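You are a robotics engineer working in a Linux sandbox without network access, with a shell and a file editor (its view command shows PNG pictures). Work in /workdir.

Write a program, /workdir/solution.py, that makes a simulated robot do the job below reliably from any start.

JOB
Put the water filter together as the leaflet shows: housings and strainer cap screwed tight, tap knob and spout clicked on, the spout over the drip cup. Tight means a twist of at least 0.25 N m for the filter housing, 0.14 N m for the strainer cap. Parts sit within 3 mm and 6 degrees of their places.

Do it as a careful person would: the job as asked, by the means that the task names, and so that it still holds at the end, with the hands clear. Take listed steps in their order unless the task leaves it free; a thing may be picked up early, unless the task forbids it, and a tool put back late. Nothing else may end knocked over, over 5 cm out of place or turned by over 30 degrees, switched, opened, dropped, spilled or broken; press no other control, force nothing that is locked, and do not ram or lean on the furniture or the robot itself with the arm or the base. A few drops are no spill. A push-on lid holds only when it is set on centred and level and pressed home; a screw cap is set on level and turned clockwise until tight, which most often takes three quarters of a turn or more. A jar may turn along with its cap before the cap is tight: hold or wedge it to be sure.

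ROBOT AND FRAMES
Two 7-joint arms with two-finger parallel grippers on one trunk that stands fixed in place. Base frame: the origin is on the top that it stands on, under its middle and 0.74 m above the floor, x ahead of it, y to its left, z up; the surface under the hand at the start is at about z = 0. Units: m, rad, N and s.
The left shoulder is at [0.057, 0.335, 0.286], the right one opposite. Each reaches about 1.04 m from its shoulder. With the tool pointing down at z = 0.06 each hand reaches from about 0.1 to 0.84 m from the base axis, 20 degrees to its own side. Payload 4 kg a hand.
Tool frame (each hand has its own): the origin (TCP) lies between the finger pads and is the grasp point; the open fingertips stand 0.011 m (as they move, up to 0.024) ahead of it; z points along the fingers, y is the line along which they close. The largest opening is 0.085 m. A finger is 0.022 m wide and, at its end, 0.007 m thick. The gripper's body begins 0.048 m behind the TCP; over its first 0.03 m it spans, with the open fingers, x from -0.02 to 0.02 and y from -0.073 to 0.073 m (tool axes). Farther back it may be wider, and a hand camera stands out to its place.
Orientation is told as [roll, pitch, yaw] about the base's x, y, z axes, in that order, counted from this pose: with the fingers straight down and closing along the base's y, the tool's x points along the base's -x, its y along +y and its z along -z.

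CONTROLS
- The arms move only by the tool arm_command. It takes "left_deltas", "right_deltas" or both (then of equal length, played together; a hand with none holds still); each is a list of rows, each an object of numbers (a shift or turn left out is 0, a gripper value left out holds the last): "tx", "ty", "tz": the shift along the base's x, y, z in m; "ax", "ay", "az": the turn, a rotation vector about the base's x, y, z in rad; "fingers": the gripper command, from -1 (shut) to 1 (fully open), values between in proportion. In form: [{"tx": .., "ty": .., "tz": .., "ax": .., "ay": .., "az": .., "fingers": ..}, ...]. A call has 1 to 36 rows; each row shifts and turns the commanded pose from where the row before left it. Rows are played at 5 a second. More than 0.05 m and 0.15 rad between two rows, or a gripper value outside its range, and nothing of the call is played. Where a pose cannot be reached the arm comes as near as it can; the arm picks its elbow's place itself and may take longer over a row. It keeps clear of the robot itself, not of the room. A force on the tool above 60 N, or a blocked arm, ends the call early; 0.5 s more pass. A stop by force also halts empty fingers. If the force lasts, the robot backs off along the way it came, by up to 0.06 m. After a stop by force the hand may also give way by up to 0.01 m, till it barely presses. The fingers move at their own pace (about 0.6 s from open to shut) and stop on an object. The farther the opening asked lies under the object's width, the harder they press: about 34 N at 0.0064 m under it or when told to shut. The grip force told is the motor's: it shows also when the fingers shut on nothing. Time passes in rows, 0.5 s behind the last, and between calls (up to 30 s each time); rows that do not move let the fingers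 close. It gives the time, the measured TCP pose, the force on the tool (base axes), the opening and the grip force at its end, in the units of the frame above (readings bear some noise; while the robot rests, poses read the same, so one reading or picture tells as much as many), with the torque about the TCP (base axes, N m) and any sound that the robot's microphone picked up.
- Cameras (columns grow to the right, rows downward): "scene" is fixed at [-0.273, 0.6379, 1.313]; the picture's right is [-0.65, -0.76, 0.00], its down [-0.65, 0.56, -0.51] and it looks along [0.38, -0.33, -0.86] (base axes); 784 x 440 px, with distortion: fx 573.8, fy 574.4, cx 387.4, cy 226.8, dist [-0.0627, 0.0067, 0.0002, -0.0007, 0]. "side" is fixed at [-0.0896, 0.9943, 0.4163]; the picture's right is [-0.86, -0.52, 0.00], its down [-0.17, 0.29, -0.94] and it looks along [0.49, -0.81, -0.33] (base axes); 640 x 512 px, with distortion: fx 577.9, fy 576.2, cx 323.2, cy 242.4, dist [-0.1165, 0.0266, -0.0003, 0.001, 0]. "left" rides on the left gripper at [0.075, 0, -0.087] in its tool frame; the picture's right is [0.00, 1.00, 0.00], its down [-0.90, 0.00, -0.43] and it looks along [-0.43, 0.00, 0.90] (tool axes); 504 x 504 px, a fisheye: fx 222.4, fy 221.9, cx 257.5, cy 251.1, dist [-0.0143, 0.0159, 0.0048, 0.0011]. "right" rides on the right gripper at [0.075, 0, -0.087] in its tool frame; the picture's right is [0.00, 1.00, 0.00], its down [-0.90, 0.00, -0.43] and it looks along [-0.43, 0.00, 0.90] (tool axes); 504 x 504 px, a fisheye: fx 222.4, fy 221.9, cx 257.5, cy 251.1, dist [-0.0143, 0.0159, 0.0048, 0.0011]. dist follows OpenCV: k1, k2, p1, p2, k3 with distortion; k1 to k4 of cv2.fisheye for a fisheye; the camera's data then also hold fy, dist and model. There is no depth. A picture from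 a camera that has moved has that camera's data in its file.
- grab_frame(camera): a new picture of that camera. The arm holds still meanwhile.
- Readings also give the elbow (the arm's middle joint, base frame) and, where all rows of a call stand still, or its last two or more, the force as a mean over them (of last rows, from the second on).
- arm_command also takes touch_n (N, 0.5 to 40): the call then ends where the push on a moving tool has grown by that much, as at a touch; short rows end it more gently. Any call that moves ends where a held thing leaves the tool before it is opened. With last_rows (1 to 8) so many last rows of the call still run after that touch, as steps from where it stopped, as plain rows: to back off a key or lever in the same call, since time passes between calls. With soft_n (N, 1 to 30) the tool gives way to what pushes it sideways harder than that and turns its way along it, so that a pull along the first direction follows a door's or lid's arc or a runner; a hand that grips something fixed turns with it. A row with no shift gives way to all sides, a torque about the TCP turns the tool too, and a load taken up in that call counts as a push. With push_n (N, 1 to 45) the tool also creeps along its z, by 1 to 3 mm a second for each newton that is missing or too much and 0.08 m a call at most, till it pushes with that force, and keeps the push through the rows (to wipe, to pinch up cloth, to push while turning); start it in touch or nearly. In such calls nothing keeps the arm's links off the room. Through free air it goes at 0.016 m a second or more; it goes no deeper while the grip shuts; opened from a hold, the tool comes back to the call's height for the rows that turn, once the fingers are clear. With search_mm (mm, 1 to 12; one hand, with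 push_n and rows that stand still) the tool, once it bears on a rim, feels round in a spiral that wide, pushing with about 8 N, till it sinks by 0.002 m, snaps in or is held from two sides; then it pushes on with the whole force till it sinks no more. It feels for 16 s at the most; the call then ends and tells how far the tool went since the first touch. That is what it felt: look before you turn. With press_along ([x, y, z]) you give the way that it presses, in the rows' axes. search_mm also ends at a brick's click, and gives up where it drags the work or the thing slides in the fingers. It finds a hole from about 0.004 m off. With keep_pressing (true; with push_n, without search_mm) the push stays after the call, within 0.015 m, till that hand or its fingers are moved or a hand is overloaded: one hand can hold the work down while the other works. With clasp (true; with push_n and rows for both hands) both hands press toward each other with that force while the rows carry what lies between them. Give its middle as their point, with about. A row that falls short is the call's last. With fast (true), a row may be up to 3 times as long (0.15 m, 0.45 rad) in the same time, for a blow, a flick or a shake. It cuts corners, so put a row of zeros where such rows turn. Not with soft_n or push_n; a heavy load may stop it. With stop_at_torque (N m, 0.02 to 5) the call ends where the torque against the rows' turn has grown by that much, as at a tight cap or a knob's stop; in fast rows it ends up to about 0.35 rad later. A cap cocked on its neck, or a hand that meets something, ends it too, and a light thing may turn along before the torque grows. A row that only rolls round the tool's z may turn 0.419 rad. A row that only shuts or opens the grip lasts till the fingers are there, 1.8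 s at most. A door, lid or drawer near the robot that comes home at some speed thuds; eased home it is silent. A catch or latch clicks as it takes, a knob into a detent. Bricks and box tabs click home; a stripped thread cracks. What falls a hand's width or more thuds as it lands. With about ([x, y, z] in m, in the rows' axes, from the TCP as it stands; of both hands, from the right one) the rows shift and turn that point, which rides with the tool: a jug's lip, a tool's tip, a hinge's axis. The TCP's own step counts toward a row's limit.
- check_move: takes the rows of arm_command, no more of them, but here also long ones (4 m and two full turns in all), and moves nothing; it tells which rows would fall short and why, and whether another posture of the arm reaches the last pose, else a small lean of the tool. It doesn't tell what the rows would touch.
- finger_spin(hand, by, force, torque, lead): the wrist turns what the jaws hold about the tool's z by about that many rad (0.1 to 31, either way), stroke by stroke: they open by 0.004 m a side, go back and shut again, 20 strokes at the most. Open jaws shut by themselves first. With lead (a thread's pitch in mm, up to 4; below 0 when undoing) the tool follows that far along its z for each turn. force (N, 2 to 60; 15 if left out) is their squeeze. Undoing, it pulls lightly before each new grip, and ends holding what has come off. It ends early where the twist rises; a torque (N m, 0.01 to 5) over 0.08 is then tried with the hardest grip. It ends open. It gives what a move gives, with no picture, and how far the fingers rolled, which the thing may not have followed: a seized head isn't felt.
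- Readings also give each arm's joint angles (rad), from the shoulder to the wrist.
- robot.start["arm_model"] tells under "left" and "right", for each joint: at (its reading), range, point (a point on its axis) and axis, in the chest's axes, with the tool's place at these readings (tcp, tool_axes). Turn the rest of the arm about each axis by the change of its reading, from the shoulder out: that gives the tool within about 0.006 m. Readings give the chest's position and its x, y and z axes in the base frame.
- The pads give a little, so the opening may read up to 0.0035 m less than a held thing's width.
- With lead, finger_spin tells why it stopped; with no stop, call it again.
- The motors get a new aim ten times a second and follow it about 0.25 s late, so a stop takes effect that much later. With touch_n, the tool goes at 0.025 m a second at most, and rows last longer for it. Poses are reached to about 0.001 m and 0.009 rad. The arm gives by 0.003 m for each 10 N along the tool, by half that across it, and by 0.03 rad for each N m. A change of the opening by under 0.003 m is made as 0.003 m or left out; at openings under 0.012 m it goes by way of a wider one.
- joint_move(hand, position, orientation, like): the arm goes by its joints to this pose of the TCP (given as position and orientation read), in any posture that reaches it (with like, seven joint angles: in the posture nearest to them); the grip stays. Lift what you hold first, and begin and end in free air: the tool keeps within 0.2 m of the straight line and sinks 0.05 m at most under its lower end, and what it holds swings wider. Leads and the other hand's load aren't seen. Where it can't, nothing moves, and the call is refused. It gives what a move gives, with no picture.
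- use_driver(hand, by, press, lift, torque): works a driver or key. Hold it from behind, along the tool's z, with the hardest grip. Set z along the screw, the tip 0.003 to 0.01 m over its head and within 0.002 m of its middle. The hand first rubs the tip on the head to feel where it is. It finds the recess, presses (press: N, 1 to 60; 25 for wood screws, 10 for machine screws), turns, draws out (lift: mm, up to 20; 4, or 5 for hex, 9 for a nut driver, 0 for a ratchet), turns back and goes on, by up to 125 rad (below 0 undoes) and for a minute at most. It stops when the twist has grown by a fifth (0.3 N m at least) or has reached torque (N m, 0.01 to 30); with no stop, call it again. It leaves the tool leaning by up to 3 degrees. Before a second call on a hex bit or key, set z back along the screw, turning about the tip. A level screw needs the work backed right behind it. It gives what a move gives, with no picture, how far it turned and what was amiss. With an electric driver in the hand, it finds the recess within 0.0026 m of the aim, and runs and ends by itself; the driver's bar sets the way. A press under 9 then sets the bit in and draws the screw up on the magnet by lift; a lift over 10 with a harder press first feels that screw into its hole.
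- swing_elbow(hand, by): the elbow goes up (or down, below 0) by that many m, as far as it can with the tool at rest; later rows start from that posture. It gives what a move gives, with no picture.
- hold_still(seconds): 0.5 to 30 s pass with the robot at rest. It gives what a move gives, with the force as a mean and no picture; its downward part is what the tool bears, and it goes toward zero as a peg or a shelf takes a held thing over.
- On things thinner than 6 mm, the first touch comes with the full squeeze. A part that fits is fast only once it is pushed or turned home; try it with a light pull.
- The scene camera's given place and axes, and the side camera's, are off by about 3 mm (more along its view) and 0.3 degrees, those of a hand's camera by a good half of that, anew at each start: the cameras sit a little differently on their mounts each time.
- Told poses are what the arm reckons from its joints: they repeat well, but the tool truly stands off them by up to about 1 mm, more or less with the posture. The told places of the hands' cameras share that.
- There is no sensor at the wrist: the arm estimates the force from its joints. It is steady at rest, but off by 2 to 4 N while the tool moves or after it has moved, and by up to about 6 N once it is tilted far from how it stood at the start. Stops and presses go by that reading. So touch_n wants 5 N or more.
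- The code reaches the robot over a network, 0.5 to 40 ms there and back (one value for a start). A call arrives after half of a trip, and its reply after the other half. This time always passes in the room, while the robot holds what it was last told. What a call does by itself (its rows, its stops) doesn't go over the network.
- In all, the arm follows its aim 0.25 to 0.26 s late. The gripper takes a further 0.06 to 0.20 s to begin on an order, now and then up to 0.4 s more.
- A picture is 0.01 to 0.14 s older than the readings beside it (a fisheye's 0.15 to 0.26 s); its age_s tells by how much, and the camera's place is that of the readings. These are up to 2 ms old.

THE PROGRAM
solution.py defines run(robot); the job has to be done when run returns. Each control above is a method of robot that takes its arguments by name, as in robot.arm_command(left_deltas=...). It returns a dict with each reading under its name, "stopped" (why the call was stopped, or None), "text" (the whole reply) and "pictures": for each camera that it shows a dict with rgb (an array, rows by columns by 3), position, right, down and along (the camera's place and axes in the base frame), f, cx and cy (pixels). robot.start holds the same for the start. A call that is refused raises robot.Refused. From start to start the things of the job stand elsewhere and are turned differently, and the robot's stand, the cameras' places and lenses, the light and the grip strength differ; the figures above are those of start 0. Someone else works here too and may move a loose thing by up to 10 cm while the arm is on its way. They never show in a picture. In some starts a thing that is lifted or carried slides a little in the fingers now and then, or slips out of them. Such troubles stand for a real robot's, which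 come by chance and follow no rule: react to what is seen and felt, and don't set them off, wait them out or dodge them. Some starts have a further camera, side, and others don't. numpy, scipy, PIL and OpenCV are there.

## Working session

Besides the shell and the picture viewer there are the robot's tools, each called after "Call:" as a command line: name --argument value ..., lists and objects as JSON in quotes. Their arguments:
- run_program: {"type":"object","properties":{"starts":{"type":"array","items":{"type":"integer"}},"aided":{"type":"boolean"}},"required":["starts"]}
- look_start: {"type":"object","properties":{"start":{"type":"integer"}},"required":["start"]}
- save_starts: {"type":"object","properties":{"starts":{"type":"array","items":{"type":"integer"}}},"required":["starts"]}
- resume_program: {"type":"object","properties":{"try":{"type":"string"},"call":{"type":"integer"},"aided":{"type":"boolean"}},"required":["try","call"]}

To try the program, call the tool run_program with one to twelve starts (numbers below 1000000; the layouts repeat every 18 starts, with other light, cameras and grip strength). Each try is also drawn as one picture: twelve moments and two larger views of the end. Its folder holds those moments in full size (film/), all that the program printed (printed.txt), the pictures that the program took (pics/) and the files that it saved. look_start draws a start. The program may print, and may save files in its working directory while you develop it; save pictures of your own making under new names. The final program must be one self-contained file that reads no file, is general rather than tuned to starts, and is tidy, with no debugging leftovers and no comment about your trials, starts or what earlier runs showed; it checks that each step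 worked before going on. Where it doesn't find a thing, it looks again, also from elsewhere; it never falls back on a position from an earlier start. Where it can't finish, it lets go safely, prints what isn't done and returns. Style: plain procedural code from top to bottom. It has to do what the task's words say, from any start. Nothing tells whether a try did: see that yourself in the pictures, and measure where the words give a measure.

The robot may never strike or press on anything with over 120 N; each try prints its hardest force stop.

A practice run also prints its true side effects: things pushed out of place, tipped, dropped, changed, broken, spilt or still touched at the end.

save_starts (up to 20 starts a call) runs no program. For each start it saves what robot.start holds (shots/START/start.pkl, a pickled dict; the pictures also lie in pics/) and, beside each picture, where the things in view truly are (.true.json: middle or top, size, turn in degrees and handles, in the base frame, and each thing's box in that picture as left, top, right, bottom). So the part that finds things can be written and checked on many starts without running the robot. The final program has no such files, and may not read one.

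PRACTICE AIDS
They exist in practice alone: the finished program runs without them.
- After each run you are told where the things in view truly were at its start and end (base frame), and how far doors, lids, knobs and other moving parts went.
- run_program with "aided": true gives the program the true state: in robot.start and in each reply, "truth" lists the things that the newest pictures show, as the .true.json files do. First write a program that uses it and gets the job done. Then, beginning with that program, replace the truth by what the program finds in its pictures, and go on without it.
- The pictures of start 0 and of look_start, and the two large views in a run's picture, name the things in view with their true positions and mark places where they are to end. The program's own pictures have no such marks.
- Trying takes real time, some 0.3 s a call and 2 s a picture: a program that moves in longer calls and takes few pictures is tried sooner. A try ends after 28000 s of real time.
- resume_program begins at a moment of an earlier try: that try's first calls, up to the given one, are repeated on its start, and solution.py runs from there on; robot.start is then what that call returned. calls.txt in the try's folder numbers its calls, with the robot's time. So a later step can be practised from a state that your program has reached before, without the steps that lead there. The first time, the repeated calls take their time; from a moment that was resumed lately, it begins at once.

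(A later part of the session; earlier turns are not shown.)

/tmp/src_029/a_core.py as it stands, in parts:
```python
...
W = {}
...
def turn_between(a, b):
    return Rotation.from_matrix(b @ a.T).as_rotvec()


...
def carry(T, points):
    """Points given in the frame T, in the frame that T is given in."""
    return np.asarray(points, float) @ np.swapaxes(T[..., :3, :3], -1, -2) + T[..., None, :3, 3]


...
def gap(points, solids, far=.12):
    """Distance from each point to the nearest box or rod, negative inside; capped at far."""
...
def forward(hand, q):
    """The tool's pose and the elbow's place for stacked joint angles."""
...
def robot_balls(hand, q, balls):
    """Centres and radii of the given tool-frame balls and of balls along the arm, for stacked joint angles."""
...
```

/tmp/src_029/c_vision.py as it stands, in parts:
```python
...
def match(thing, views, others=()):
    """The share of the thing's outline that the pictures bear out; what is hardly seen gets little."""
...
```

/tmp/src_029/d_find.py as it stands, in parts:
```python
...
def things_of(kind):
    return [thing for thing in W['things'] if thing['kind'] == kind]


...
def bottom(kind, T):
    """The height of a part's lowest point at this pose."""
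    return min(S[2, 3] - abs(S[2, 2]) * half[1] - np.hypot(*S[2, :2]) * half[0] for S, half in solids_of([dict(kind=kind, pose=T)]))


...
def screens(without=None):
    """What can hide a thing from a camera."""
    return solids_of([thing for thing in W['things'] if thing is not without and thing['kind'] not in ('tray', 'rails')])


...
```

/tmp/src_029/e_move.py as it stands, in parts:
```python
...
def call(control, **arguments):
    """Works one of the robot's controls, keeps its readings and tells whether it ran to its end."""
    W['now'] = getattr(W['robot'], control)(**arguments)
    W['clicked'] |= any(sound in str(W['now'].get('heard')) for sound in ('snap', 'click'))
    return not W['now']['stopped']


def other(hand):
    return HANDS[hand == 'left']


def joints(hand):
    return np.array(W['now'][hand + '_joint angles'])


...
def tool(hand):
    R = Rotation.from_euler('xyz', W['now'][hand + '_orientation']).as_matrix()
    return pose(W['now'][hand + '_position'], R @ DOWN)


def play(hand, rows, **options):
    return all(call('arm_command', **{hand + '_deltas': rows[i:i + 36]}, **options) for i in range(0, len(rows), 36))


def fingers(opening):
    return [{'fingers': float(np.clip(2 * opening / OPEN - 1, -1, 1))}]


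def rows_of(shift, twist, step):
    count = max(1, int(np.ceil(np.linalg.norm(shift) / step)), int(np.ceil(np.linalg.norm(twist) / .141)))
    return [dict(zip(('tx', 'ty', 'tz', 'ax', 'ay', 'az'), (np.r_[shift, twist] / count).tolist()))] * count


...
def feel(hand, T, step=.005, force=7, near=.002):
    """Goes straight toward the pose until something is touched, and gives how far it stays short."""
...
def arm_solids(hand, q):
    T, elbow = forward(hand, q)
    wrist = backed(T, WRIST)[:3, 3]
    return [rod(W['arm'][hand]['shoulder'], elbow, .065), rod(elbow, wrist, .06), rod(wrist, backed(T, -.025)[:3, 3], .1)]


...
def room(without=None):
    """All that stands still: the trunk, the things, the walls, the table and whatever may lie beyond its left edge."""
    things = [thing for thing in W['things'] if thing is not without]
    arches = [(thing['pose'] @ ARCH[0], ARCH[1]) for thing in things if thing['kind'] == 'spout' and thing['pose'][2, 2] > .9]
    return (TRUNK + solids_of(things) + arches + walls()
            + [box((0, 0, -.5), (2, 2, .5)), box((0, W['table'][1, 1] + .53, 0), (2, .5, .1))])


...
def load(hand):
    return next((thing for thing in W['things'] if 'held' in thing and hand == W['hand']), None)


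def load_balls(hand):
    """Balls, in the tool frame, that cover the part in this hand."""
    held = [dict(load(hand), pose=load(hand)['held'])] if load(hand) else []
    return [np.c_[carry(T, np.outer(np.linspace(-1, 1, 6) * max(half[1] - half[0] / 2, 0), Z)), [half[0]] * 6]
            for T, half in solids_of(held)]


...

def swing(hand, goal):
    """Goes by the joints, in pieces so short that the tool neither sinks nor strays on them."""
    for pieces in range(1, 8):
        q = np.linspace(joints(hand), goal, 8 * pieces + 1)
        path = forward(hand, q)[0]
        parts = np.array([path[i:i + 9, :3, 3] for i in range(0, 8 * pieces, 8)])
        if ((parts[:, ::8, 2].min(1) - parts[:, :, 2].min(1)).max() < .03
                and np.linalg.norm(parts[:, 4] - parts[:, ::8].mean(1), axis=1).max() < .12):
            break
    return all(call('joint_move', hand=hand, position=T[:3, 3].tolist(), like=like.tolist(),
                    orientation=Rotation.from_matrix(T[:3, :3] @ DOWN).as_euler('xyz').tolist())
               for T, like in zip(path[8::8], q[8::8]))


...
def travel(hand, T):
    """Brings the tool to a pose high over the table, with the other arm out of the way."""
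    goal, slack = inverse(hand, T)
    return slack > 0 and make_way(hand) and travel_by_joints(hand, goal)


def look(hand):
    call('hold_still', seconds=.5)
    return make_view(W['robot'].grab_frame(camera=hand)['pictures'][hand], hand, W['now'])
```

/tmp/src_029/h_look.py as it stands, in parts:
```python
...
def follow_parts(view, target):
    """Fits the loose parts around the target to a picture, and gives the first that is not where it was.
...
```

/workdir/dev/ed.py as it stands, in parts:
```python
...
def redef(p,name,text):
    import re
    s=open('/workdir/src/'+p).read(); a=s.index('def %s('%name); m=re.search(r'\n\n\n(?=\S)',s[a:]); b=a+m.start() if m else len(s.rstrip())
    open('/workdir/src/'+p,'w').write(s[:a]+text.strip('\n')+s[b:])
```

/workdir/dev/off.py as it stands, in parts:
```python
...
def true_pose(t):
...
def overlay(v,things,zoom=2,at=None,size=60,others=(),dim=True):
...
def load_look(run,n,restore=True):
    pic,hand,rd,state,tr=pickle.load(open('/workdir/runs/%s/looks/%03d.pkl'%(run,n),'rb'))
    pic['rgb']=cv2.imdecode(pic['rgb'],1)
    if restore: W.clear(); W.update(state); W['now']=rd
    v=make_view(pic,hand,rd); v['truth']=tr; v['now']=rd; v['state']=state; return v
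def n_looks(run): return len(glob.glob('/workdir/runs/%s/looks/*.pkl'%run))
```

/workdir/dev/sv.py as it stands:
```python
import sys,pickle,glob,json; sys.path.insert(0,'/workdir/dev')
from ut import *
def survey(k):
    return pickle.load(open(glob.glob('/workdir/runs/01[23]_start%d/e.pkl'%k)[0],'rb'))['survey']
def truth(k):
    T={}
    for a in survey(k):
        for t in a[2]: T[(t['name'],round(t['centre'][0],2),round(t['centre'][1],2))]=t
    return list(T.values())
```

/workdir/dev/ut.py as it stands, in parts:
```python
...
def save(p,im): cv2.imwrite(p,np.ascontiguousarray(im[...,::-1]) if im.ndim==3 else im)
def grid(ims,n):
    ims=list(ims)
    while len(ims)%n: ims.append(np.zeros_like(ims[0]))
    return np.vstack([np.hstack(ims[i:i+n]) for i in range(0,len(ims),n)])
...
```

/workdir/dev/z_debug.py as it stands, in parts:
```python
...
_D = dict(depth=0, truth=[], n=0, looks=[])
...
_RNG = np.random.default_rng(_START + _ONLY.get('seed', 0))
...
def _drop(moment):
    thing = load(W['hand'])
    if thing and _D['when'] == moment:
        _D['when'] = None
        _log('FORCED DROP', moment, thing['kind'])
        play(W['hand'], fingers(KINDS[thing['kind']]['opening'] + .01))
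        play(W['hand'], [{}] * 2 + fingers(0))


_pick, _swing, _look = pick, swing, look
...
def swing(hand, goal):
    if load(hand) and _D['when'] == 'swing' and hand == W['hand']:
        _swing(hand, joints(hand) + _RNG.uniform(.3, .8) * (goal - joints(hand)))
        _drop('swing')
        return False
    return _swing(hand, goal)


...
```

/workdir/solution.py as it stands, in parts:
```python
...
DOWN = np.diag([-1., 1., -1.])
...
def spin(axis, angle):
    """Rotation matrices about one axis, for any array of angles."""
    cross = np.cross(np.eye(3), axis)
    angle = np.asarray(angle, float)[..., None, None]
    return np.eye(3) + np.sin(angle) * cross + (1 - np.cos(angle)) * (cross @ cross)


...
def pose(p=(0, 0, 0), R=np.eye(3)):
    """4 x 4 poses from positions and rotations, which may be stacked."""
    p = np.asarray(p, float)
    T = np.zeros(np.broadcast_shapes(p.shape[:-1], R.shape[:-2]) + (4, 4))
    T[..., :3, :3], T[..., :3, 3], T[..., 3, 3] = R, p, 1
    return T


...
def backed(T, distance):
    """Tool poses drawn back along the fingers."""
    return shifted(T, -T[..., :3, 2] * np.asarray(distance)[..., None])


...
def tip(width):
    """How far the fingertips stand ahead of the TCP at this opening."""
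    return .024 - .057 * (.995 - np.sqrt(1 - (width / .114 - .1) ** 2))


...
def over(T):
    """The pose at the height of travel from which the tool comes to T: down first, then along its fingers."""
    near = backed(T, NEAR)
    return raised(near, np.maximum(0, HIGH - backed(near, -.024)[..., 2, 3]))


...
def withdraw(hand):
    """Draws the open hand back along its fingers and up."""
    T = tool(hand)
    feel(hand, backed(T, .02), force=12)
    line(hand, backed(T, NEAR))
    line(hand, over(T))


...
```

```bash
cd /workdir; cat > dev/t68.py <<'E'
__name__='x'; exec(open('/workdir/dev/off.py').read())
np.set_printoptions(precision=0,suppress=True,linewidth=200)
def feat(hand,a,b,res):
    a,b=np.array(a,float),np.array(b,float); q=np.linspace(a,b,11); T=forward(hand,q)[0]; th=load(hand)
    g=T[:,2,:3]; tilt0=np.degrees(np.arccos(np.clip(g@g[0],-1,1)))
    L=T@th['held']; low=np.array([bottom(th['kind'],x) for x in L]); 
    lb=np.vstack(load_balls(hand)); c,r=robot_balls(hand,q,lb); d=gap(c[:,:-12],room(th)[:-2]+arm_solids(other(hand),joints(other(hand))),.4)-r[:-12]
    print(res,'turn %.0f'%np.degrees(np.linalg.norm(turn_between(T[0,:3,:3],T[-1,:3,:3]))),'g-tilt',tilt0,'load tilt',np.degrees(np.arccos(L[:,2,2])),'tool',np.degrees(np.arccos(-T[:,2,2]))[::2],'low',low[::2]*1000,'gap',d.min()*1000//1)
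load_look('029_start66',87)
A=[.97,.47,.08,1.68,2.12,-.68,-1.59]; B=[.95,.42,.03,1.64,1.7,-.24,-1.53]; C=[.95,.38,.01,1.62,1.39,.1,-1.51]; G=np.array([.97,.2,0,1.5,0,1.44,-1.29])
for a,shares,ok in ((A,(1,.5,.33,.2),.2),(B,(1,.5,.33,.2),.2),(C,(1,.75),.75)):
    for s in shares: feat('left',a,np.array(a)+s*(G-a),'OK ' if s==ok else 'REF')
feat('left',[.93,.2,-.06,1.5,.02,1.44,-1.3],[.55,.82,0,1.07,-.69,1.68,-.98],'OK ')
feat('left',[1.16,.5,0,1.98,1.53,-.38,-1.09],[1.16,.35,0,1.74,.77,.53,-1.07],'REF')
load_look('029_start70',53)
feat('right',[1.1,.86,0,.97,-.04,.97,-1.45],[1.05,.94,0,.79,-.19,1.12,2.15],'REF')
feat('right',[1.1,.86,0,.97,-.04,.97,-1.45],joints('right'),'OK ')
E
python dev/t68.py
```

```text
REF turn 123 g-tilt [ 0. 10. 17. 21. 21. 19. 16. 14. 20. 31. 44.] load tilt [ 90. 100. 107. 111. 111. 106.  98.  87.  74.  60.  46.] tool [44. 61. 65. 53. 30.  0.] low [233. 341. 395. 373. 294. 249.] gap 72.0
REF turn 77 g-tilt [ 0.  5. 10. 14. 17. 19. 21. 21. 21. 21. 19.] load tilt [ 90.  95. 100. 104. 107. 109. 111. 111. 111. 109. 106.] tool [44. 53. 61. 65. 65. 61.] low [233. 289. 341. 378. 395. 392.] gap 73.0
REF turn 54 g-tilt [ 0.  4.  7. 10. 12. 15. 17. 18. 20. 21. 21.] load tilt [ 90.  94.  97. 100. 102. 105. 107. 109. 110. 111. 111.] tool [44. 50. 56. 61. 64. 65.] low [233. 270. 307. 340. 367. 385.] gap 132.0
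OK  turn 33 g-tilt [ 0.  2.  4.  6.  8. 10. 11. 13. 14. 16. 17.] load tilt [ 90.  92.  94.  96.  98. 100. 101. 103. 104. 106. 107.] tool [44. 48. 52. 55. 58. 61.] low [233. 255. 278. 300. 321. 341.] gap 132.0
REF turn 104 g-tilt [ 0.  4.  8. 10. 14. 18. 24. 31. 40. 50. 61.] load tilt [107. 110. 111. 109. 105.  98.  89.  79.  69.  58.  46.] tool [61. 65. 59. 45. 24.  0.] low [341. 389. 387. 349. 278. 249.] gap 72.0
REF turn 60 g-tilt [ 0.  2.  4.  6.  8.  9. 10. 12. 14. 16. 18.] load tilt [107. 109. 110. 111. 111. 111. 109. 107. 105. 101.  98.] tool [61. 64. 65. 63. 59. 53.] low [341. 371. 389. 395. 387. 371.] gap 70.0
REF turn 41 g-tilt [ 0.  2.  3.  4.  5.  6.  7.  8.  9. 10. 11.] load tilt [107. 108. 110. 110. 111. 111. 111. 111. 110. 109. 108.] tool [61. 63. 65. 65. 64. 62.] low [341. 362. 378. 389. 394. 394.] gap 83.0
OK  turn 25 g-tilt [0. 1. 2. 3. 3. 4. 5. 6. 6. 7. 8.] load tilt [107. 108. 109. 109. 110. 110. 111. 111. 111. 111. 111.] tool [61. 63. 64. 65. 65. 65.] low [341. 354. 366. 376. 384. 389.] gap 128.0
REF turn 87 g-tilt [ 0.  3.  7. 12. 17. 23. 30. 38. 46. 55. 65.] load tilt [111. 109. 107. 102.  96.  89.  82.  73.  64.  55.  46.] tool [65. 61. 51. 37. 19.  0.] low [382. 387. 365. 317. 267. 249.] gap 71.0
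OK  turn 68 g-tilt [ 0.  2.  5.  8. 12. 16. 20. 25. 30. 36. 42.] load tilt [111. 110. 108. 106. 102.  98.  93.  87.  82.  75.  69.] tool [65. 63. 57. 48. 37. 24.] low [382. 389. 379. 357. 317. 277.] gap 71.0
OK  turn 48 g-tilt [ 0.  5. 10. 14. 19. 24. 28. 33. 38. 42. 47.] load tilt [47. 42. 37. 33. 28. 23. 19. 14.  9.  5.  1.] tool [ 0.  9. 19. 28. 37. 46.] low [249. 220. 196. 177. 162. 150.] gap 5.0
REF turn 62 g-tilt [0. 2. 4. 5. 6. 6. 6. 5. 4. 3. 3.] load tilt [90. 91. 92. 93. 93. 93. 93. 93. 92. 90. 88.] tool [44. 46. 47. 47. 46. 42.] low [150. 179. 208. 232. 250. 258.] gap 31.0
REF turn 160 g-tilt [ 0.  6. 12. 17. 23. 27. 31. 34. 37. 39. 39.] load tilt [ 90.  96. 101. 105. 108. 109. 108. 105. 101.  96.  90.] tool [20. 19. 19. 19. 19. 20.] low [148. 146. 146. 147. 149. 152.] gap 145.0
OK  turn 39 g-tilt [0. 1. 1. 2. 2. 2. 2. 2. 1. 1. 0.] load tilt [90. 90. 90. 90. 90. 90. 90. 90. 90. 90. 90.] tool [20. 18. 18. 18. 19. 20.] low [148. 145. 145. 145. 147. 149.] gap 142.0
```

```bash
cd /workdir; cat > dev/t69.py <<'E'
__name__='x'; exec(open('/workdir/dev/off.py').read())
import os
np.set_printoptions(precision=1,suppress=True,linewidth=200)
wrap=lambda a:(a+180)%360-180
for run in sorted(os.path.basename(p) for pat in sys.argv[1:] for p in glob.glob('/workdir/runs/'+pat)):
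    out=[]; N=n_looks(run)
    for n in range(max(0,N-14),N):
        pic,hand,rd,state,tr=pickle.load(open('/workdir/runs/%s/looks/%03d.pkl'%(run,n),'rb'))
        W.clear(); W.update(state); W['now']=rd
        sp=things_of('spout'); t=[x for x in tr if x['name']=='spout']; b=[x for x in tr if 'base' in x['name']]
        if not sp or not t: continue
        th=sp[0]; T=tool(W['hand'])
        if 'held' in th:
            ty=np.degrees(np.arctan2(-T[0,1],T[1,1]))+90; P=T@th['held']; by=np.degrees(np.arctan2(P[1,0],P[0,0]))-90
            out.append('%s true %.1f bel %.1f t%d'%(hand[0],wrap(t[0]['yaw']-ty),wrap(by-ty),t[0]['tilt']))
        elif 'fast' in th and b and n==N-1: out.append('END %d'%wrap(t[0]['yaw']-b[0]['yaw']))
    if out: print(run,' | '.join(out[-5:]))
E
python dev/t69.py '029_*' '024_*' '023_*'
```

```text
023_start18 r true 0.6 bel 0.2 t0 | r true 0.6 bel 0.2 t0 | END 0
023_start20 r true -0.9 bel 0.0 t0 | r true -0.3 bel -0.3 t0 | END 0
023_start21 r true -0.7 bel -0.0 t3 | r true -0.2 bel 0.2 t2 | r true -1.5 bel 0.2 t4 | r true -1.0 bel 0.5 t2 | END -2
023_start24 r true -1.8 bel 0.2 t1 | r true -1.8 bel 0.3 t1 | END -2
023_start25 r true -0.2 bel -0.1 t6 | r true -0.3 bel -0.8 t2 | END 1
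023_start26 r true -2.5 bel -0.0 t1 | r true -2.0 bel -0.0 t1 | END -1
023_start28 r true -0.3 bel 0.4 t0 | r true 0.2 bel 1.4 t1 | END -2
023_start29 r true -2.9 bel -0.0 t1 | r true -2.5 bel -0.0 t1 | END -2
023_start34 r true 1.4 bel -0.1 t0 | r true 1.4 bel -0.1 t0 | END 1
024_start19 r true -0.2 bel 1.9 t5 | r true -0.1 bel 1.9 t5 | r true -0.4 bel 1.9 t8 | r true -0.3 bel 0.3 t9 | END -175
024_start23 r true -1.3 bel 0.1 t1 | r true -0.7 bel -0.9 t0 | END 0
024_start26 r true -2.5 bel 0.0 t1 | r true -2.0 bel 0.0 t1 | END -1
024_start27 r true -2.2 bel -0.1 t0 | r true -1.4 bel 0.7 t1 | END -2
024_start30 r true -0.3 bel -0.3 t0 | r true 0.2 bel -1.0 t0 | END 1
024_start31 r true -4.0 bel 0.2 t1 | r true -4.0 bel 0.2 t0 | END -3
024_start32 r true 1.0 bel 0.0 t24 | r true 1.1 bel 0.0 t24 | r true 1.0 bel 0.0 t24 | r true 1.4 bel 0.0 t24 | END 3
024_start33 r true 0.8 bel -0.0 t0 | r true 1.1 bel -0.0 t0 | r true 0.5 bel -0.0 t0 | r true 1.1 bel -0.0 t0 | END 1
024_start35 r true 0.7 bel -0.2 t0 | r true 0.8 bel -1.1 t1 | END 2
024_start52 r true -0.7 bel 0.0 t0 | r true -0.6 bel 0.0 t0 | END 0
029_start65 r true -1.4 bel 0.3 t1 | l true -1.4 bel -2.0 t1 | r true -1.4 bel -2.0 t1 | r true -0.8 bel -0.4 t2 | END 0
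029_start66 r true 1.3 bel -0.0 t1 | l true 1.3 bel -0.9 t1 | r true 1.3 bel -0.9 t1 | r true 0.8 bel -0.7 t2 | END 3
029_start67 r true 0.5 bel 0.2 t0 | l true 0.5 bel 0.2 t0 | r true 0.5 bel 0.2 t0 | r true 0.6 bel 1.3 t0 | END -1
029_start68 r true -1.4 bel -0.1 t1 | l true -1.4 bel -0.1 t1 | r true -1.4 bel -0.1 t1 | r true -0.9 bel 1.5 t1 | END -3
029_start69 r true -0.2 bel 0.1 t0 | l true -0.2 bel -2.2 t0 | r true -0.2 bel -2.2 t0 | r true -0.5 bel -2.9 t1 | END 5
029_start70 r true 1.7 bel -0.1 t0 | l true 1.7 bel -0.1 t0 | r true 1.7 bel -0.1 t0 | r true 1.7 bel -0.3 t2 | END 2
029_start71 r true -1.5 bel 0.3 t1 | l true -1.5 bel 0.2 t1 | r true -1.5 bel 0.2 t1 | r true -1.5 bel 0.7 t1 | END -1
029_start72 r true -1.5 bel 0.1 t1 | l true -1.5 bel -0.4 t1 | r true -1.5 bel -0.4 t1 | r true -1.0 bel 0.1 t1 | END 0
029_start73 r true -1.6 bel 0.1 t1 | l true -1.6 bel 0.1 t1 | r true -1.6 bel 0.1 t1 | r true -1.6 bel 0.1 t0 | END -1
029_start74 r true 0.3 bel -0.0 t0 | l true 0.3 bel -0.0 t0 | r true 0.3 bel -0.0 t0 | r true 0.6 bel -0.1 t1 | END 2
029_start75 r true -3.0 bel -0.1 t1 | l true -3.0 bel -0.1 t1 | r true -3.0 bel -0.1 t1 | r true -3.3 bel -2.0 t2 | END 2
029_start76 r true -1.1 bel 0.3 t1 | l true -1.1 bel 0.3 t1 | r true -1.1 bel 0.3 t1 | r true -1.3 bel 1.5 t1 | END -2
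```

```bash
cd /workdir; for k in 69 75; do tail -62 runs/029_start$k/log.txt | sed 's/  */ /g' | cut -c1-190 | grep -v "route\|joint" | sed -n 1,32p; echo; done
```

```text
1195.5 <look_from_side (view) 
1196.6 #658 LOOK 87 r
1196.6 <follow_load True spou@[ 379. -258. 217.] err [ 0.7 1.5 -1.8] tilt 1.0/0 m0.33 
1196.6 <follow_base True base@[ 304. -153. 29.] err [ 1.1 -1.5 0.3] tilt 0.1/0 yaw -56.4/-57.0 m0.71 
1197.9 #659 arm_c r 1x[1. 0.7 0.8 0.8 0.6 3.3] -> [ 411.8 -237.5 262.2] F [ 0.7 -0.7 -0.7] Tz -0.14 w 10.1 
1201.9 #660 arm_c r 17x[ -0.3 -0.2 -84.3 0.1 -0.1 -0. ] {'touch_n': 7} -> [ 411.4 -237.7 177.2] F [0.6 0.8 0.5] Tz -0.03 w 10.1 
1202.9 #662 LOOK 88 r
1202.9 <follow_base True base@[ 303. -152. 29.] err [-0.1 -1.4 0.2] tilt 0.0/0 yaw -55.8/-57.0 m0.51 
1203.7 #663 arm_c r 1x[-0.5 1.2 0.4 -0.3 0.1 0.5] -> [ 410.9 -236.9 177.5] F [ 0.3 1.2 -1.2] Tz -0.09 w 10.1 
1203.7 >set_down right <[ 411. -236.5 150. ] 1deg> 0.004 0.008 True
1205.6 #664 arm_c r 6x[ 0.1 0.4 -21.5 0.1 -0.2 0.1] {'touch_n': 7} -> [ 410.9 -236.7 162.6] F [ 2.2 -1. -0.4] Tz -0.20 w 10.1 STOP: stopped in row 6 (right hand): the force on the tool chang
1206.5 #665 arm_c r 2x[ 0.1 0.2 -6.6 0.2 0.6 0.1] {'touch_n': 7} -> [ 411.6 -236.1 155.4] F [ 2.2 -3.2 -0.2] Tz -0.06 w 10.1 
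1208.3 #666 arm_c r 5x[-0.6 -0.4 -9.4 0.3 0.1 0.1] {'touch_n': 6} -> [ 411.5 -237.2 148.4] F [ 2.3 -2.2 -1.4] Tz -0.02 w 10.1 STOP: stopped in row 5 (right hand): the force on the tool chang
1208.3 <set_down True 
1208.3 >click_home right
1210.0 #667 arm_c r 6x[0. 0. 0. 0. 0. 0.] {'push_n': 24, 'press_along': [0, 0, -1]} -> [ 411.3 -236.3 143.8] F [-2.8 -2. 20.5] Tz -0.09 w 10.1 HEARD snap
1210.0 <click_home True 
1211.4 #668 arm_c r 1x[0. 0. 0. 0. 0. 0.] -> [ 411.1 -236.3 143.8] F [ 0.8 0.2 -2.6] Tz -0.07 w 33.8 
1212.9 #669 arm_c r 5x[ 0.2 -0.4 20. 0. 0. 0. ] {'touch_n': 12} -> [ 410.8 -236.8 154.4] F [ 1.7 -0.6 -3. ] Tz -0.20 w 33.8 
1213.9 #670 arm_c r 2x[ 0.7 -0.4 39.4 -0.4 -0.4 -0. ] -> [ 411.2 -237.3 193.4] F [-1. -1.3 -1.3] Tz -0.21 w 33.8 
1214.6 #671 arm_c r 1x[ 0.3 0.1 0.4 0. -0. 0. ] -> [ 411.3 -237.3 193.2] F [-1. -1.2 -1.4] Tz -0.19 w 33.8 
1214.6 <put True 
1214.6 <advance True [cpu 1.6]
1214.6 >advance 13
1214.6 >finish spou 13
1215.6 #673 LOOK 89 r
1215.6 <follow_base True base@[ 304. -152. 29.] err [ 0.8 -1.1 0.2] tilt 0.0/0 yaw -56.7/-57.0 m0.61 
1215.6 <sits True spou@[ 379. -258. 106.] err [-0.7 2. 1.7] tilt 0.0/0 m0.61 
1215.6 <finish None 
1215.6 <advance True 
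1233.7 #680 LOOK 90 r
1241.6 #683 LOOK 91 r

1249.8 #683 LOOK 92 l
1249.8 <look_from_side (view) 
1250.9 #685 LOOK 93 r
1250.9 <follow_load True spou@[ 353. -277. 214.] err [-0. -1.2 -5.3] tilt 1.1/1 m0.25 
1250.9 <follow_base True base@[ 343. -149. 29.] err [ 0.5 -0.7 0.1] tilt 0.0/0 yaw -87.0/-87.0 m0.70 
1252.3 #686 arm_c r 2x[ 1.4 -0.1 5.2 0.4 -1. 2. ] -> [ 392.7 -277.2 268. ] F [-1.7 -2.6 -2.4] Tz -0.12 w 10.0 
1256.3 #687 arm_c r 17x[ 0.2 0. -84.2 0.2 -0.3 0.2] {'touch_n': 7} -> [ 393. -277.4 183.1] F [ 0.8 -2.1 -1. ] Tz -0.14 w 10.0 
1257.3 #689 LOOK 94 r
1257.3 <follow_base True base@[ 343. -149. 29.] err [-0.3 -1.5 0.2] tilt 0.0/0 yaw -86.3/-87.0 m0.50 
1258.1 #690 arm_c r 1x[0.7 0.1 0.8 0.1 0.2 0.4] -> [ 393. -277.3 183.8] F [ 0.8 -1.9 -0.8] Tz -0.11 w 10.0 
1258.1 >set_down right <[ 393.7 -277.3 155.8] 1deg> 0.004 0.008 True
1260.0 #691 arm_c r 6x[ 0.7 0. -22. 0.1 0.2 0.4] {'touch_n': 7} -> [ 394. -277.5 166.1] F [-1.3 -2.8 -0.4] Tz -0.15 w 10.0 STOP: stopped in row 6 (right hand): the force on the tool changed 
1261.1 #692 arm_c r 2x[-0.3 0.2 -4.3 -0.1 -0.2 -0.1] {'touch_n': 7} -> [ 393.8 -277.7 165.2] F [-1.8 -3.2 -0.3] Tz -0.23 w 10.0 STOP: stopped in row 2 (right hand): the force on the tool cha
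1263.9 #693 arm_c r 6x[0. 0. 0. 0. 0. 0.] {'push_n': 9, 'press_along': [0, 0, -1], 'search_mm': 5} -> [ 395.7 -276.8 149.9] F [-2.3 -2. 0.2] Tz -0.17 w 10.0 STOP: stopped in row 6 (right han
1264.6 #694 arm_c r 1x[0. 0. 1.9 0. 0. 0. ] {'touch_n': 6} -> [ 395.4 -277. 151.7] F [-1.9 -1.9 -2.3] Tz -0.28 w 10.0 
1264.6 <set_down True 
1264.6 >click_home right
1266.3 #695 arm_c r 6x[0. 0. 0. 0. 0. 0.] {'push_n': 24, 'press_along': [0, 0, -1]} -> [ 395.1 -276.8 148.6] F [-8.4 -3. 23.1] Tz -0.10 w 10.0 HEARD snap
1266.3 <click_home True 
1268.3 #696 arm_c r 1x[0. 0. 0. 0. 0. 0.] -> [ 394.2 -277.1 148.6] F [-2.5 -2.1 -0.2] Tz -0.14 w 33.5 
1269.6 #697 arm_c r 4x[ 0. -0.1 20. 0. 0. 0. ] {'touch_n': 12} -> [ 394.8 -277.1 158.2] F [-0.6 -4.2 -1.6] Tz -0.20 w 33.5 
1270.6 #698 arm_c r 2x[-0.5 -0.1 40.4 0. 0. 0. ] -> [ 394.7 -277.1 199. ] F [ 0.3 -3.8 -2.2] Tz -0.26 w 33.5 
1271.3 #699 arm_c r 1x[-0.4 -0.1 -0.4 -0.1 0.2 -0. ] -> [ 394.6 -277. 198.3] F [-0.4 -3.3 -2.6] Tz -0.17 w 33.5 
1271.3 <put True 
1271.3 <advance True [cpu 1.5]
1271.3 >advance 13
1271.3 >finish spou 13
1272.3 #701 LOOK 95 r
1272.3 <follow_base True base@[ 343. -149. 29.] err [ 0.5 -1. 0.1] tilt 0.0/0 yaw -87.1/-87.0 m0.59 
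1272.3 <sits True spou@[ 355. -279. 106.] err [0.2 0.4 1.5] tilt 0.0/0 m0.59 
1272.3 <finish None 
1272.3 <advance True 
```

```bash
cd /workdir; cat > /tmp/e1.py <<'E'
exec(open('/workdir/dev/ed.py').read())
redef('e_move.py','swing','''def swing(hand, goal, halvings=3):
    """Goes by the joints, in pieces so short that the tool neither sinks nor strays on them and the robot accepts them."""
    q = np.linspace(joints(hand), goal, 9)
    path = forward(hand, q)[0]
    places = path[:, :3, 3]
    if places[::8, 2].min() - places[:, 2].min() < .03 and np.linalg.norm(places[4] - places[::8].mean(0)) < .12:
        try:
            return call('joint_move', hand=hand, position=places[-1].tolist(), like=goal.tolist(),
                        orientation=Rotation.from_matrix(path[-1, :3, :3] @ DOWN).as_euler('xyz').tolist())
        except W['robot'].Refused:
            if not halvings:
                raise
            halvings -= 1
    return swing(hand, q[4], halvings) and swing(hand, goal, halvings)
''')
E
python /tmp/e1.py; python - <<'E'
s=open('/workdir/dev/z_debug.py').read()
s=s.replace('''def swing(hand, goal):
    if load(hand)''','''def swing(hand, goal, *a):
    if load(hand)''').replace("    return _swing(hand, goal)\n","    return _swing(hand, goal, *a)\n")
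s=s.replace('''        _swing(hand, joints(hand) + _RNG.uniform(.3, .8) * (goal - joints(hand)))
        _drop('swing')''','''        _D['when'] = None
        _swing(hand, joints(hand) + _RNG.uniform(.3, .8) * (goal - joints(hand)))
        _D['when'] = 'swing'
        _drop('swing')''')
open('/workdir/dev/z_debug.py','w').write(s)
E
cat > dev/x_swivel.py <<'E'


_assemble2 = assemble


def _yaws(tag):
    look(W['hand'])
    print(tag, [(t['name'], t['yaw'], t['centre']) for t in _D['truth'] if t['name'] in ('spout', 'water filter base')])


def assemble():
    _assemble2()
    thing, hand = things_of('spout')[0], W['hand']
    _yaws('after')
    for angle in (.15, -.3):
        T = thing['pose'] @ backed(pose(.092 * Z, spin(Z, np.pi) @ DOWN), tip(.01))
        travel(hand, over(T))
        play(hand, fingers(.034))
        _yaws('over')
        feel(hand, T)
        play(hand, fingers(0))
        for _ in range(5):
            play(hand, rows_of(0 * Z, angle / 5 * Z, .01) + [{}] * 2)
            print('  tool yaw %.1f Tz %.2f' % (np.degrees(W['now'][hand + '_orientation'][2]), W['now'][hand + '_torque'][2]))
        play(hand, fingers(.034))
        withdraw(hand)
        _yaws('turned %.0f' % np.degrees(angle))
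E
dev/build.sh "{'limit':700,'steps':[13],'ghost':1}"; cat dev/x_swivel.py >> solution.py
```

```text
2088 lines
```

Call:
run_program --starts '[69,75]' --aided true

```text
start 69: the program ran to its end; ended at 244 s after 130 calls; force stops 0; side effects: none; picture: runs/031_start69/film.png
truly, at the start (base frame, m): water filter base middle [0.302, -0.152, 0.029], turned -56.0 degrees; sealing ring middle [0.25, 0.26, 0.015], turned -90.0 degrees; sediment cartridge middle [0.342, 0.184, 0.052], turned -90.0 degrees; sealing ring middle [0.25, 0.172, 0.015], turned -90.0 degrees; carbon cartridge middle [0.541, -0.389, 0.048], turned -47.0 degrees; sealing ring middle [0.25, -0.415, 0.015], turned -90.0 degrees; mineral cartridge middle [0.525, 0.216, 0.048], turned 50.0 degrees; mesh strainer middle [0.526, 0.124, 0.016], turned -124.0 degrees; drip cup middle [0.132, -0.453, 0.012], turned -137.0 degrees; filter housing middle [0.341, 0.226, 0.03], turned -82.0 degrees; filter housing middle [0.451, 0.125, 0.057], turned 16.0 degrees; filter housing middle [0.432, -0.41, 0.057], turned -90.0 degrees; strainer cap middle [0.063, 0.071, 0.015], turned 144.0 degrees; spout middle [0.403, -0.53, 0.071], turned -90.0 degrees; tap knob middle [0.313, -0.477, 0.015], turned 167.0 degrees; water filter leaflet middle [0.6, -0.126, 0.133], turned -90.0 degrees
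truly, at the end (base frame, m): water filter base middle [0.303, -0.152, 0.029], turned -56.0 degrees; sealing ring middle [0.25, 0.26, 0.015], turned -90.0 degrees; sediment cartridge middle [0.342, 0.184, 0.052], turned -90.0 degrees; sealing ring middle [0.25, 0.172, 0.015], turned -90.0 degrees; carbon cartridge middle [0.541, -0.389, 0.048], turned -47.0 degrees; sealing ring middle [0.25, -0.415, 0.015], turned -90.0 degrees; mineral cartridge middle [0.525, 0.216, 0.048], turned 50.0 degrees; mesh strainer middle [0.526, 0.124, 0.016], turned -124.0 degrees; drip cup middle [0.132, -0.453, 0.012], turned -137.0 degrees; filter housing middle [0.341, 0.226, 0.03], turned -82.0 degrees; filter housing middle [0.451, 0.125, 0.057], turned 16.0 degrees; filter housing middle [0.432, -0.41, 0.057], turned -90.0 degrees; strainer cap middle [0.063, 0.071, 0.015], turned 144.0 degrees; spout middle [0.378, -0.258, 0.104], turned -57.0 degrees; tap knob middle [0.313, -0.477, 0.015], turned 166.0 degrees
after [('water filter base', -56.0, [0.302, -0.152, 0.029]), ('spout', -57.0, [0.378, -0.258, 0.104])]
over [('water filter base', -56.0, [0.302, -0.152, 0.029]), ('spout', -57.0, [0.378, -0.258, 0.104])]
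  tool yaw -144.8 Tz -0.20
  tool yaw -143.3 Tz -0.27
  tool yaw -141.5 Tz -0.39
  tool yaw -140.1 Tz -0.36
  tool yaw -138.3 Tz -0.42
turned 9 [('water filter base', -56.0, [0.302, -0.152, 0.029]), ('spout', -57.0, [0.378, -0.258, 0.104])]
over [('water filter base', -56.0, [0.302, -0.152, 0.029]), ('spout', -57.0, [0.378, -0.258, 0.104])]
  tool yaw -149.3 Tz 0.16
  tool yaw -152.9 Tz 0.27
  tool yaw -156.3 Tz 0.30
  tool yaw -159.7 Tz 0.33
  tool yaw -163.0 Tz 0.32
turned -17 [('water filter base', -56.0, [0.303, -0.152, 0.029]), ('spout', -57.0, [0.378, -0.258, 0.104])]
The water filter is put together.
sim 244 s, cpu 25 s, 176 MB, 130 calls

start 75: the program ran to its end; ended at 240 s after 128 calls; force stops 0; side effects: none; picture: runs/031_start75/film.png
truly, at the start (base frame, m): water filter base middle [0.343, -0.148, 0.029], turned -87.0 degrees; sealing ring middle [0.242, 0.25, 0.015], turned -88.0 degrees; sediment cartridge middle [0.343, 0.197, 0.052], turned -175.0 degrees; sealing ring middle [0.245, 0.162, 0.015], turned -88.0 degrees; carbon cartridge middle [0.202, -0.227, 0.048], turned -155.0 degrees; sealing ring middle [0.25, -0.415, 0.015], turned -90.0 degrees; mineral cartridge middle [0.174, -0.119, 0.048], turned -4.0 degrees; mesh strainer middle [0.454, 0.096, 0.02], turned -42.0 degrees; drip cup middle [0.299, -0.541, 0.016], turned -115.0 degrees; filter housing middle [0.211, 0.367, 0.027], turned -34.0 degrees; filter housing middle [0.384, 0.37, 0.027], turned -1.0 degrees; filter housing middle [0.31, -0.665, 0.027], turned -14.0 degrees; strainer cap middle [0.406, 0.257, 0.019], turned -25.0 degrees; spout middle [0.403, -0.53, 0.071], turned -90.0 degrees; tap knob middle [0.371, -0.467, 0.015], turned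 4.0 degrees; water filter leaflet middle [0.604, -0.087, 0.133], turned -89.0 degrees
truly, at the end (base frame, m): water filter base middle [0.343, -0.148, 0.029], turned -87.0 degrees; sealing ring middle [0.242, 0.25, 0.015], turned -88.0 degrees; sediment cartridge middle [0.343, 0.197, 0.052], turned -175.0 degrees; sealing ring middle [0.245, 0.162, 0.015], turned -88.0 degrees; carbon cartridge middle [0.202, -0.227, 0.048], turned -155.0 degrees; sealing ring middle [0.25, -0.415, 0.015], turned -90.0 degrees; mineral cartridge middle [0.174, -0.119, 0.048], turned -4.0 degrees; mesh strainer middle [0.454, 0.096, 0.02], turned -42.0 degrees; drip cup middle [0.299, -0.541, 0.016], turned -115.0 degrees; filter housing middle [0.211, 0.367, 0.027], turned -34.0 degrees; filter housing middle [0.384, 0.37, 0.027], turned -1.0 degrees; filter housing middle [0.31, -0.665, 0.027], turned -14.0 degrees; strainer cap middle [0.406, 0.257, 0.019], turned -25.0 degrees; spout middle [0.355, -0.28, 0.104], turned -83.0 degrees; tap knob middle [0.371, -0.467, 0.015], turned 4.0 degrees
after [('water filter base', -87.0, [0.343, -0.148, 0.029]), ('spout', -83.0, [0.355, -0.28, 0.104])]
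over [('water filter base', -87.0, [0.343, -0.148, 0.029]), ('spout', -83.0, [0.355, -0.28, 0.104])]
  tool yaw -175.2 Tz -0.27
  tool yaw -173.7 Tz -0.28
  tool yaw -172.0 Tz -0.32
  tool yaw -170.5 Tz -0.38
  tool yaw -169.1 Tz -0.44
turned 9 [('water filter base', -87.0, [0.343, -0.148, 0.029]), ('spout', -83.0, [0.355, -0.28, 0.104])]
over [('water filter base', -87.0, [0.343, -0.148, 0.029]), ('spout', -83.0, [0.355, -0.28, 0.104])]
  tool yaw -179.3 Tz 0.34
  tool yaw 177.3 Tz 0.30
  tool yaw 173.8 Tz 0.21
  tool yaw 170.5 Tz 0.34
  tool yaw 167.0 Tz 0.38
turned -17 [('water filter base', -87.0, [0.343, -0.148, 0.029]), ('spout', -83.0, [0.355, -0.28, 0.104])]
The water filter is put together.
sim 240 s, cpu 25 s, 176 MB, 128 calls
```

```bash
cd /workdir
cat > dev/t70.py <<'E'
__name__='x'; exec(open('/workdir/dev/off.py').read())
np.set_printoptions(precision=1,suppress=True,linewidth=200)
def last_free(run):
    for n in range(n_looks(run)-1,0,-1):
        st=pickle.load(open('/workdir/runs/%s/looks/%03d.pkl'%(run,n),'rb'))[3]
        sp=[t for t in st['things'] if t['kind']=='spout']
        if sp and 'held' not in sp[0] and 'fast' not in sp[0]: return n
if __name__=='x' and len(sys.argv)>1:
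  ims=[]
  for run in sys.argv[1:]:
    n=last_free(run); v=load_look(run,n); th=things_of('spout')[0]; t=[x for x in v['truth'] if x['name']=='spout'][0]
    follow_parts(v,th); tr=true_pose(t)
    print(run,n,'yaw err %.1f'%(np.degrees(np.arctan2(th['pose'][1,0],th['pose'][0,0]))-90-t['yaw']),(th['pose']-tr['pose'])[:3,3]*1000,th['match'],match(tr,[v],screens(th)))
    at=carry(th['pose'],[(-.02,0,.08)])[0]
    ims+=[overlay(v,[th],3,at,95,screens(th)),overlay(v,[tr],3,at,95,screens(th)),overlay(v,[],3,at,95)]
  save('/workdir/dev/a.png',grid(ims,3))
E
python dev/t70.py 029_start75 024_start31 029_start70
```

```text
029_start75 90 yaw err 4.0 [ 0.4 -0.3 -0.3] 0.47960945825608464 0.444270719531555
024_start31 99 yaw err 4.1 [ 0.7  0.  -0.3] 0.4794696802961327 0.5278583946099479
029_start70 98 yaw err -1.5 [-4.7 -0.4 -0.2] 0.39590907558068467 0.3812698000659035
```

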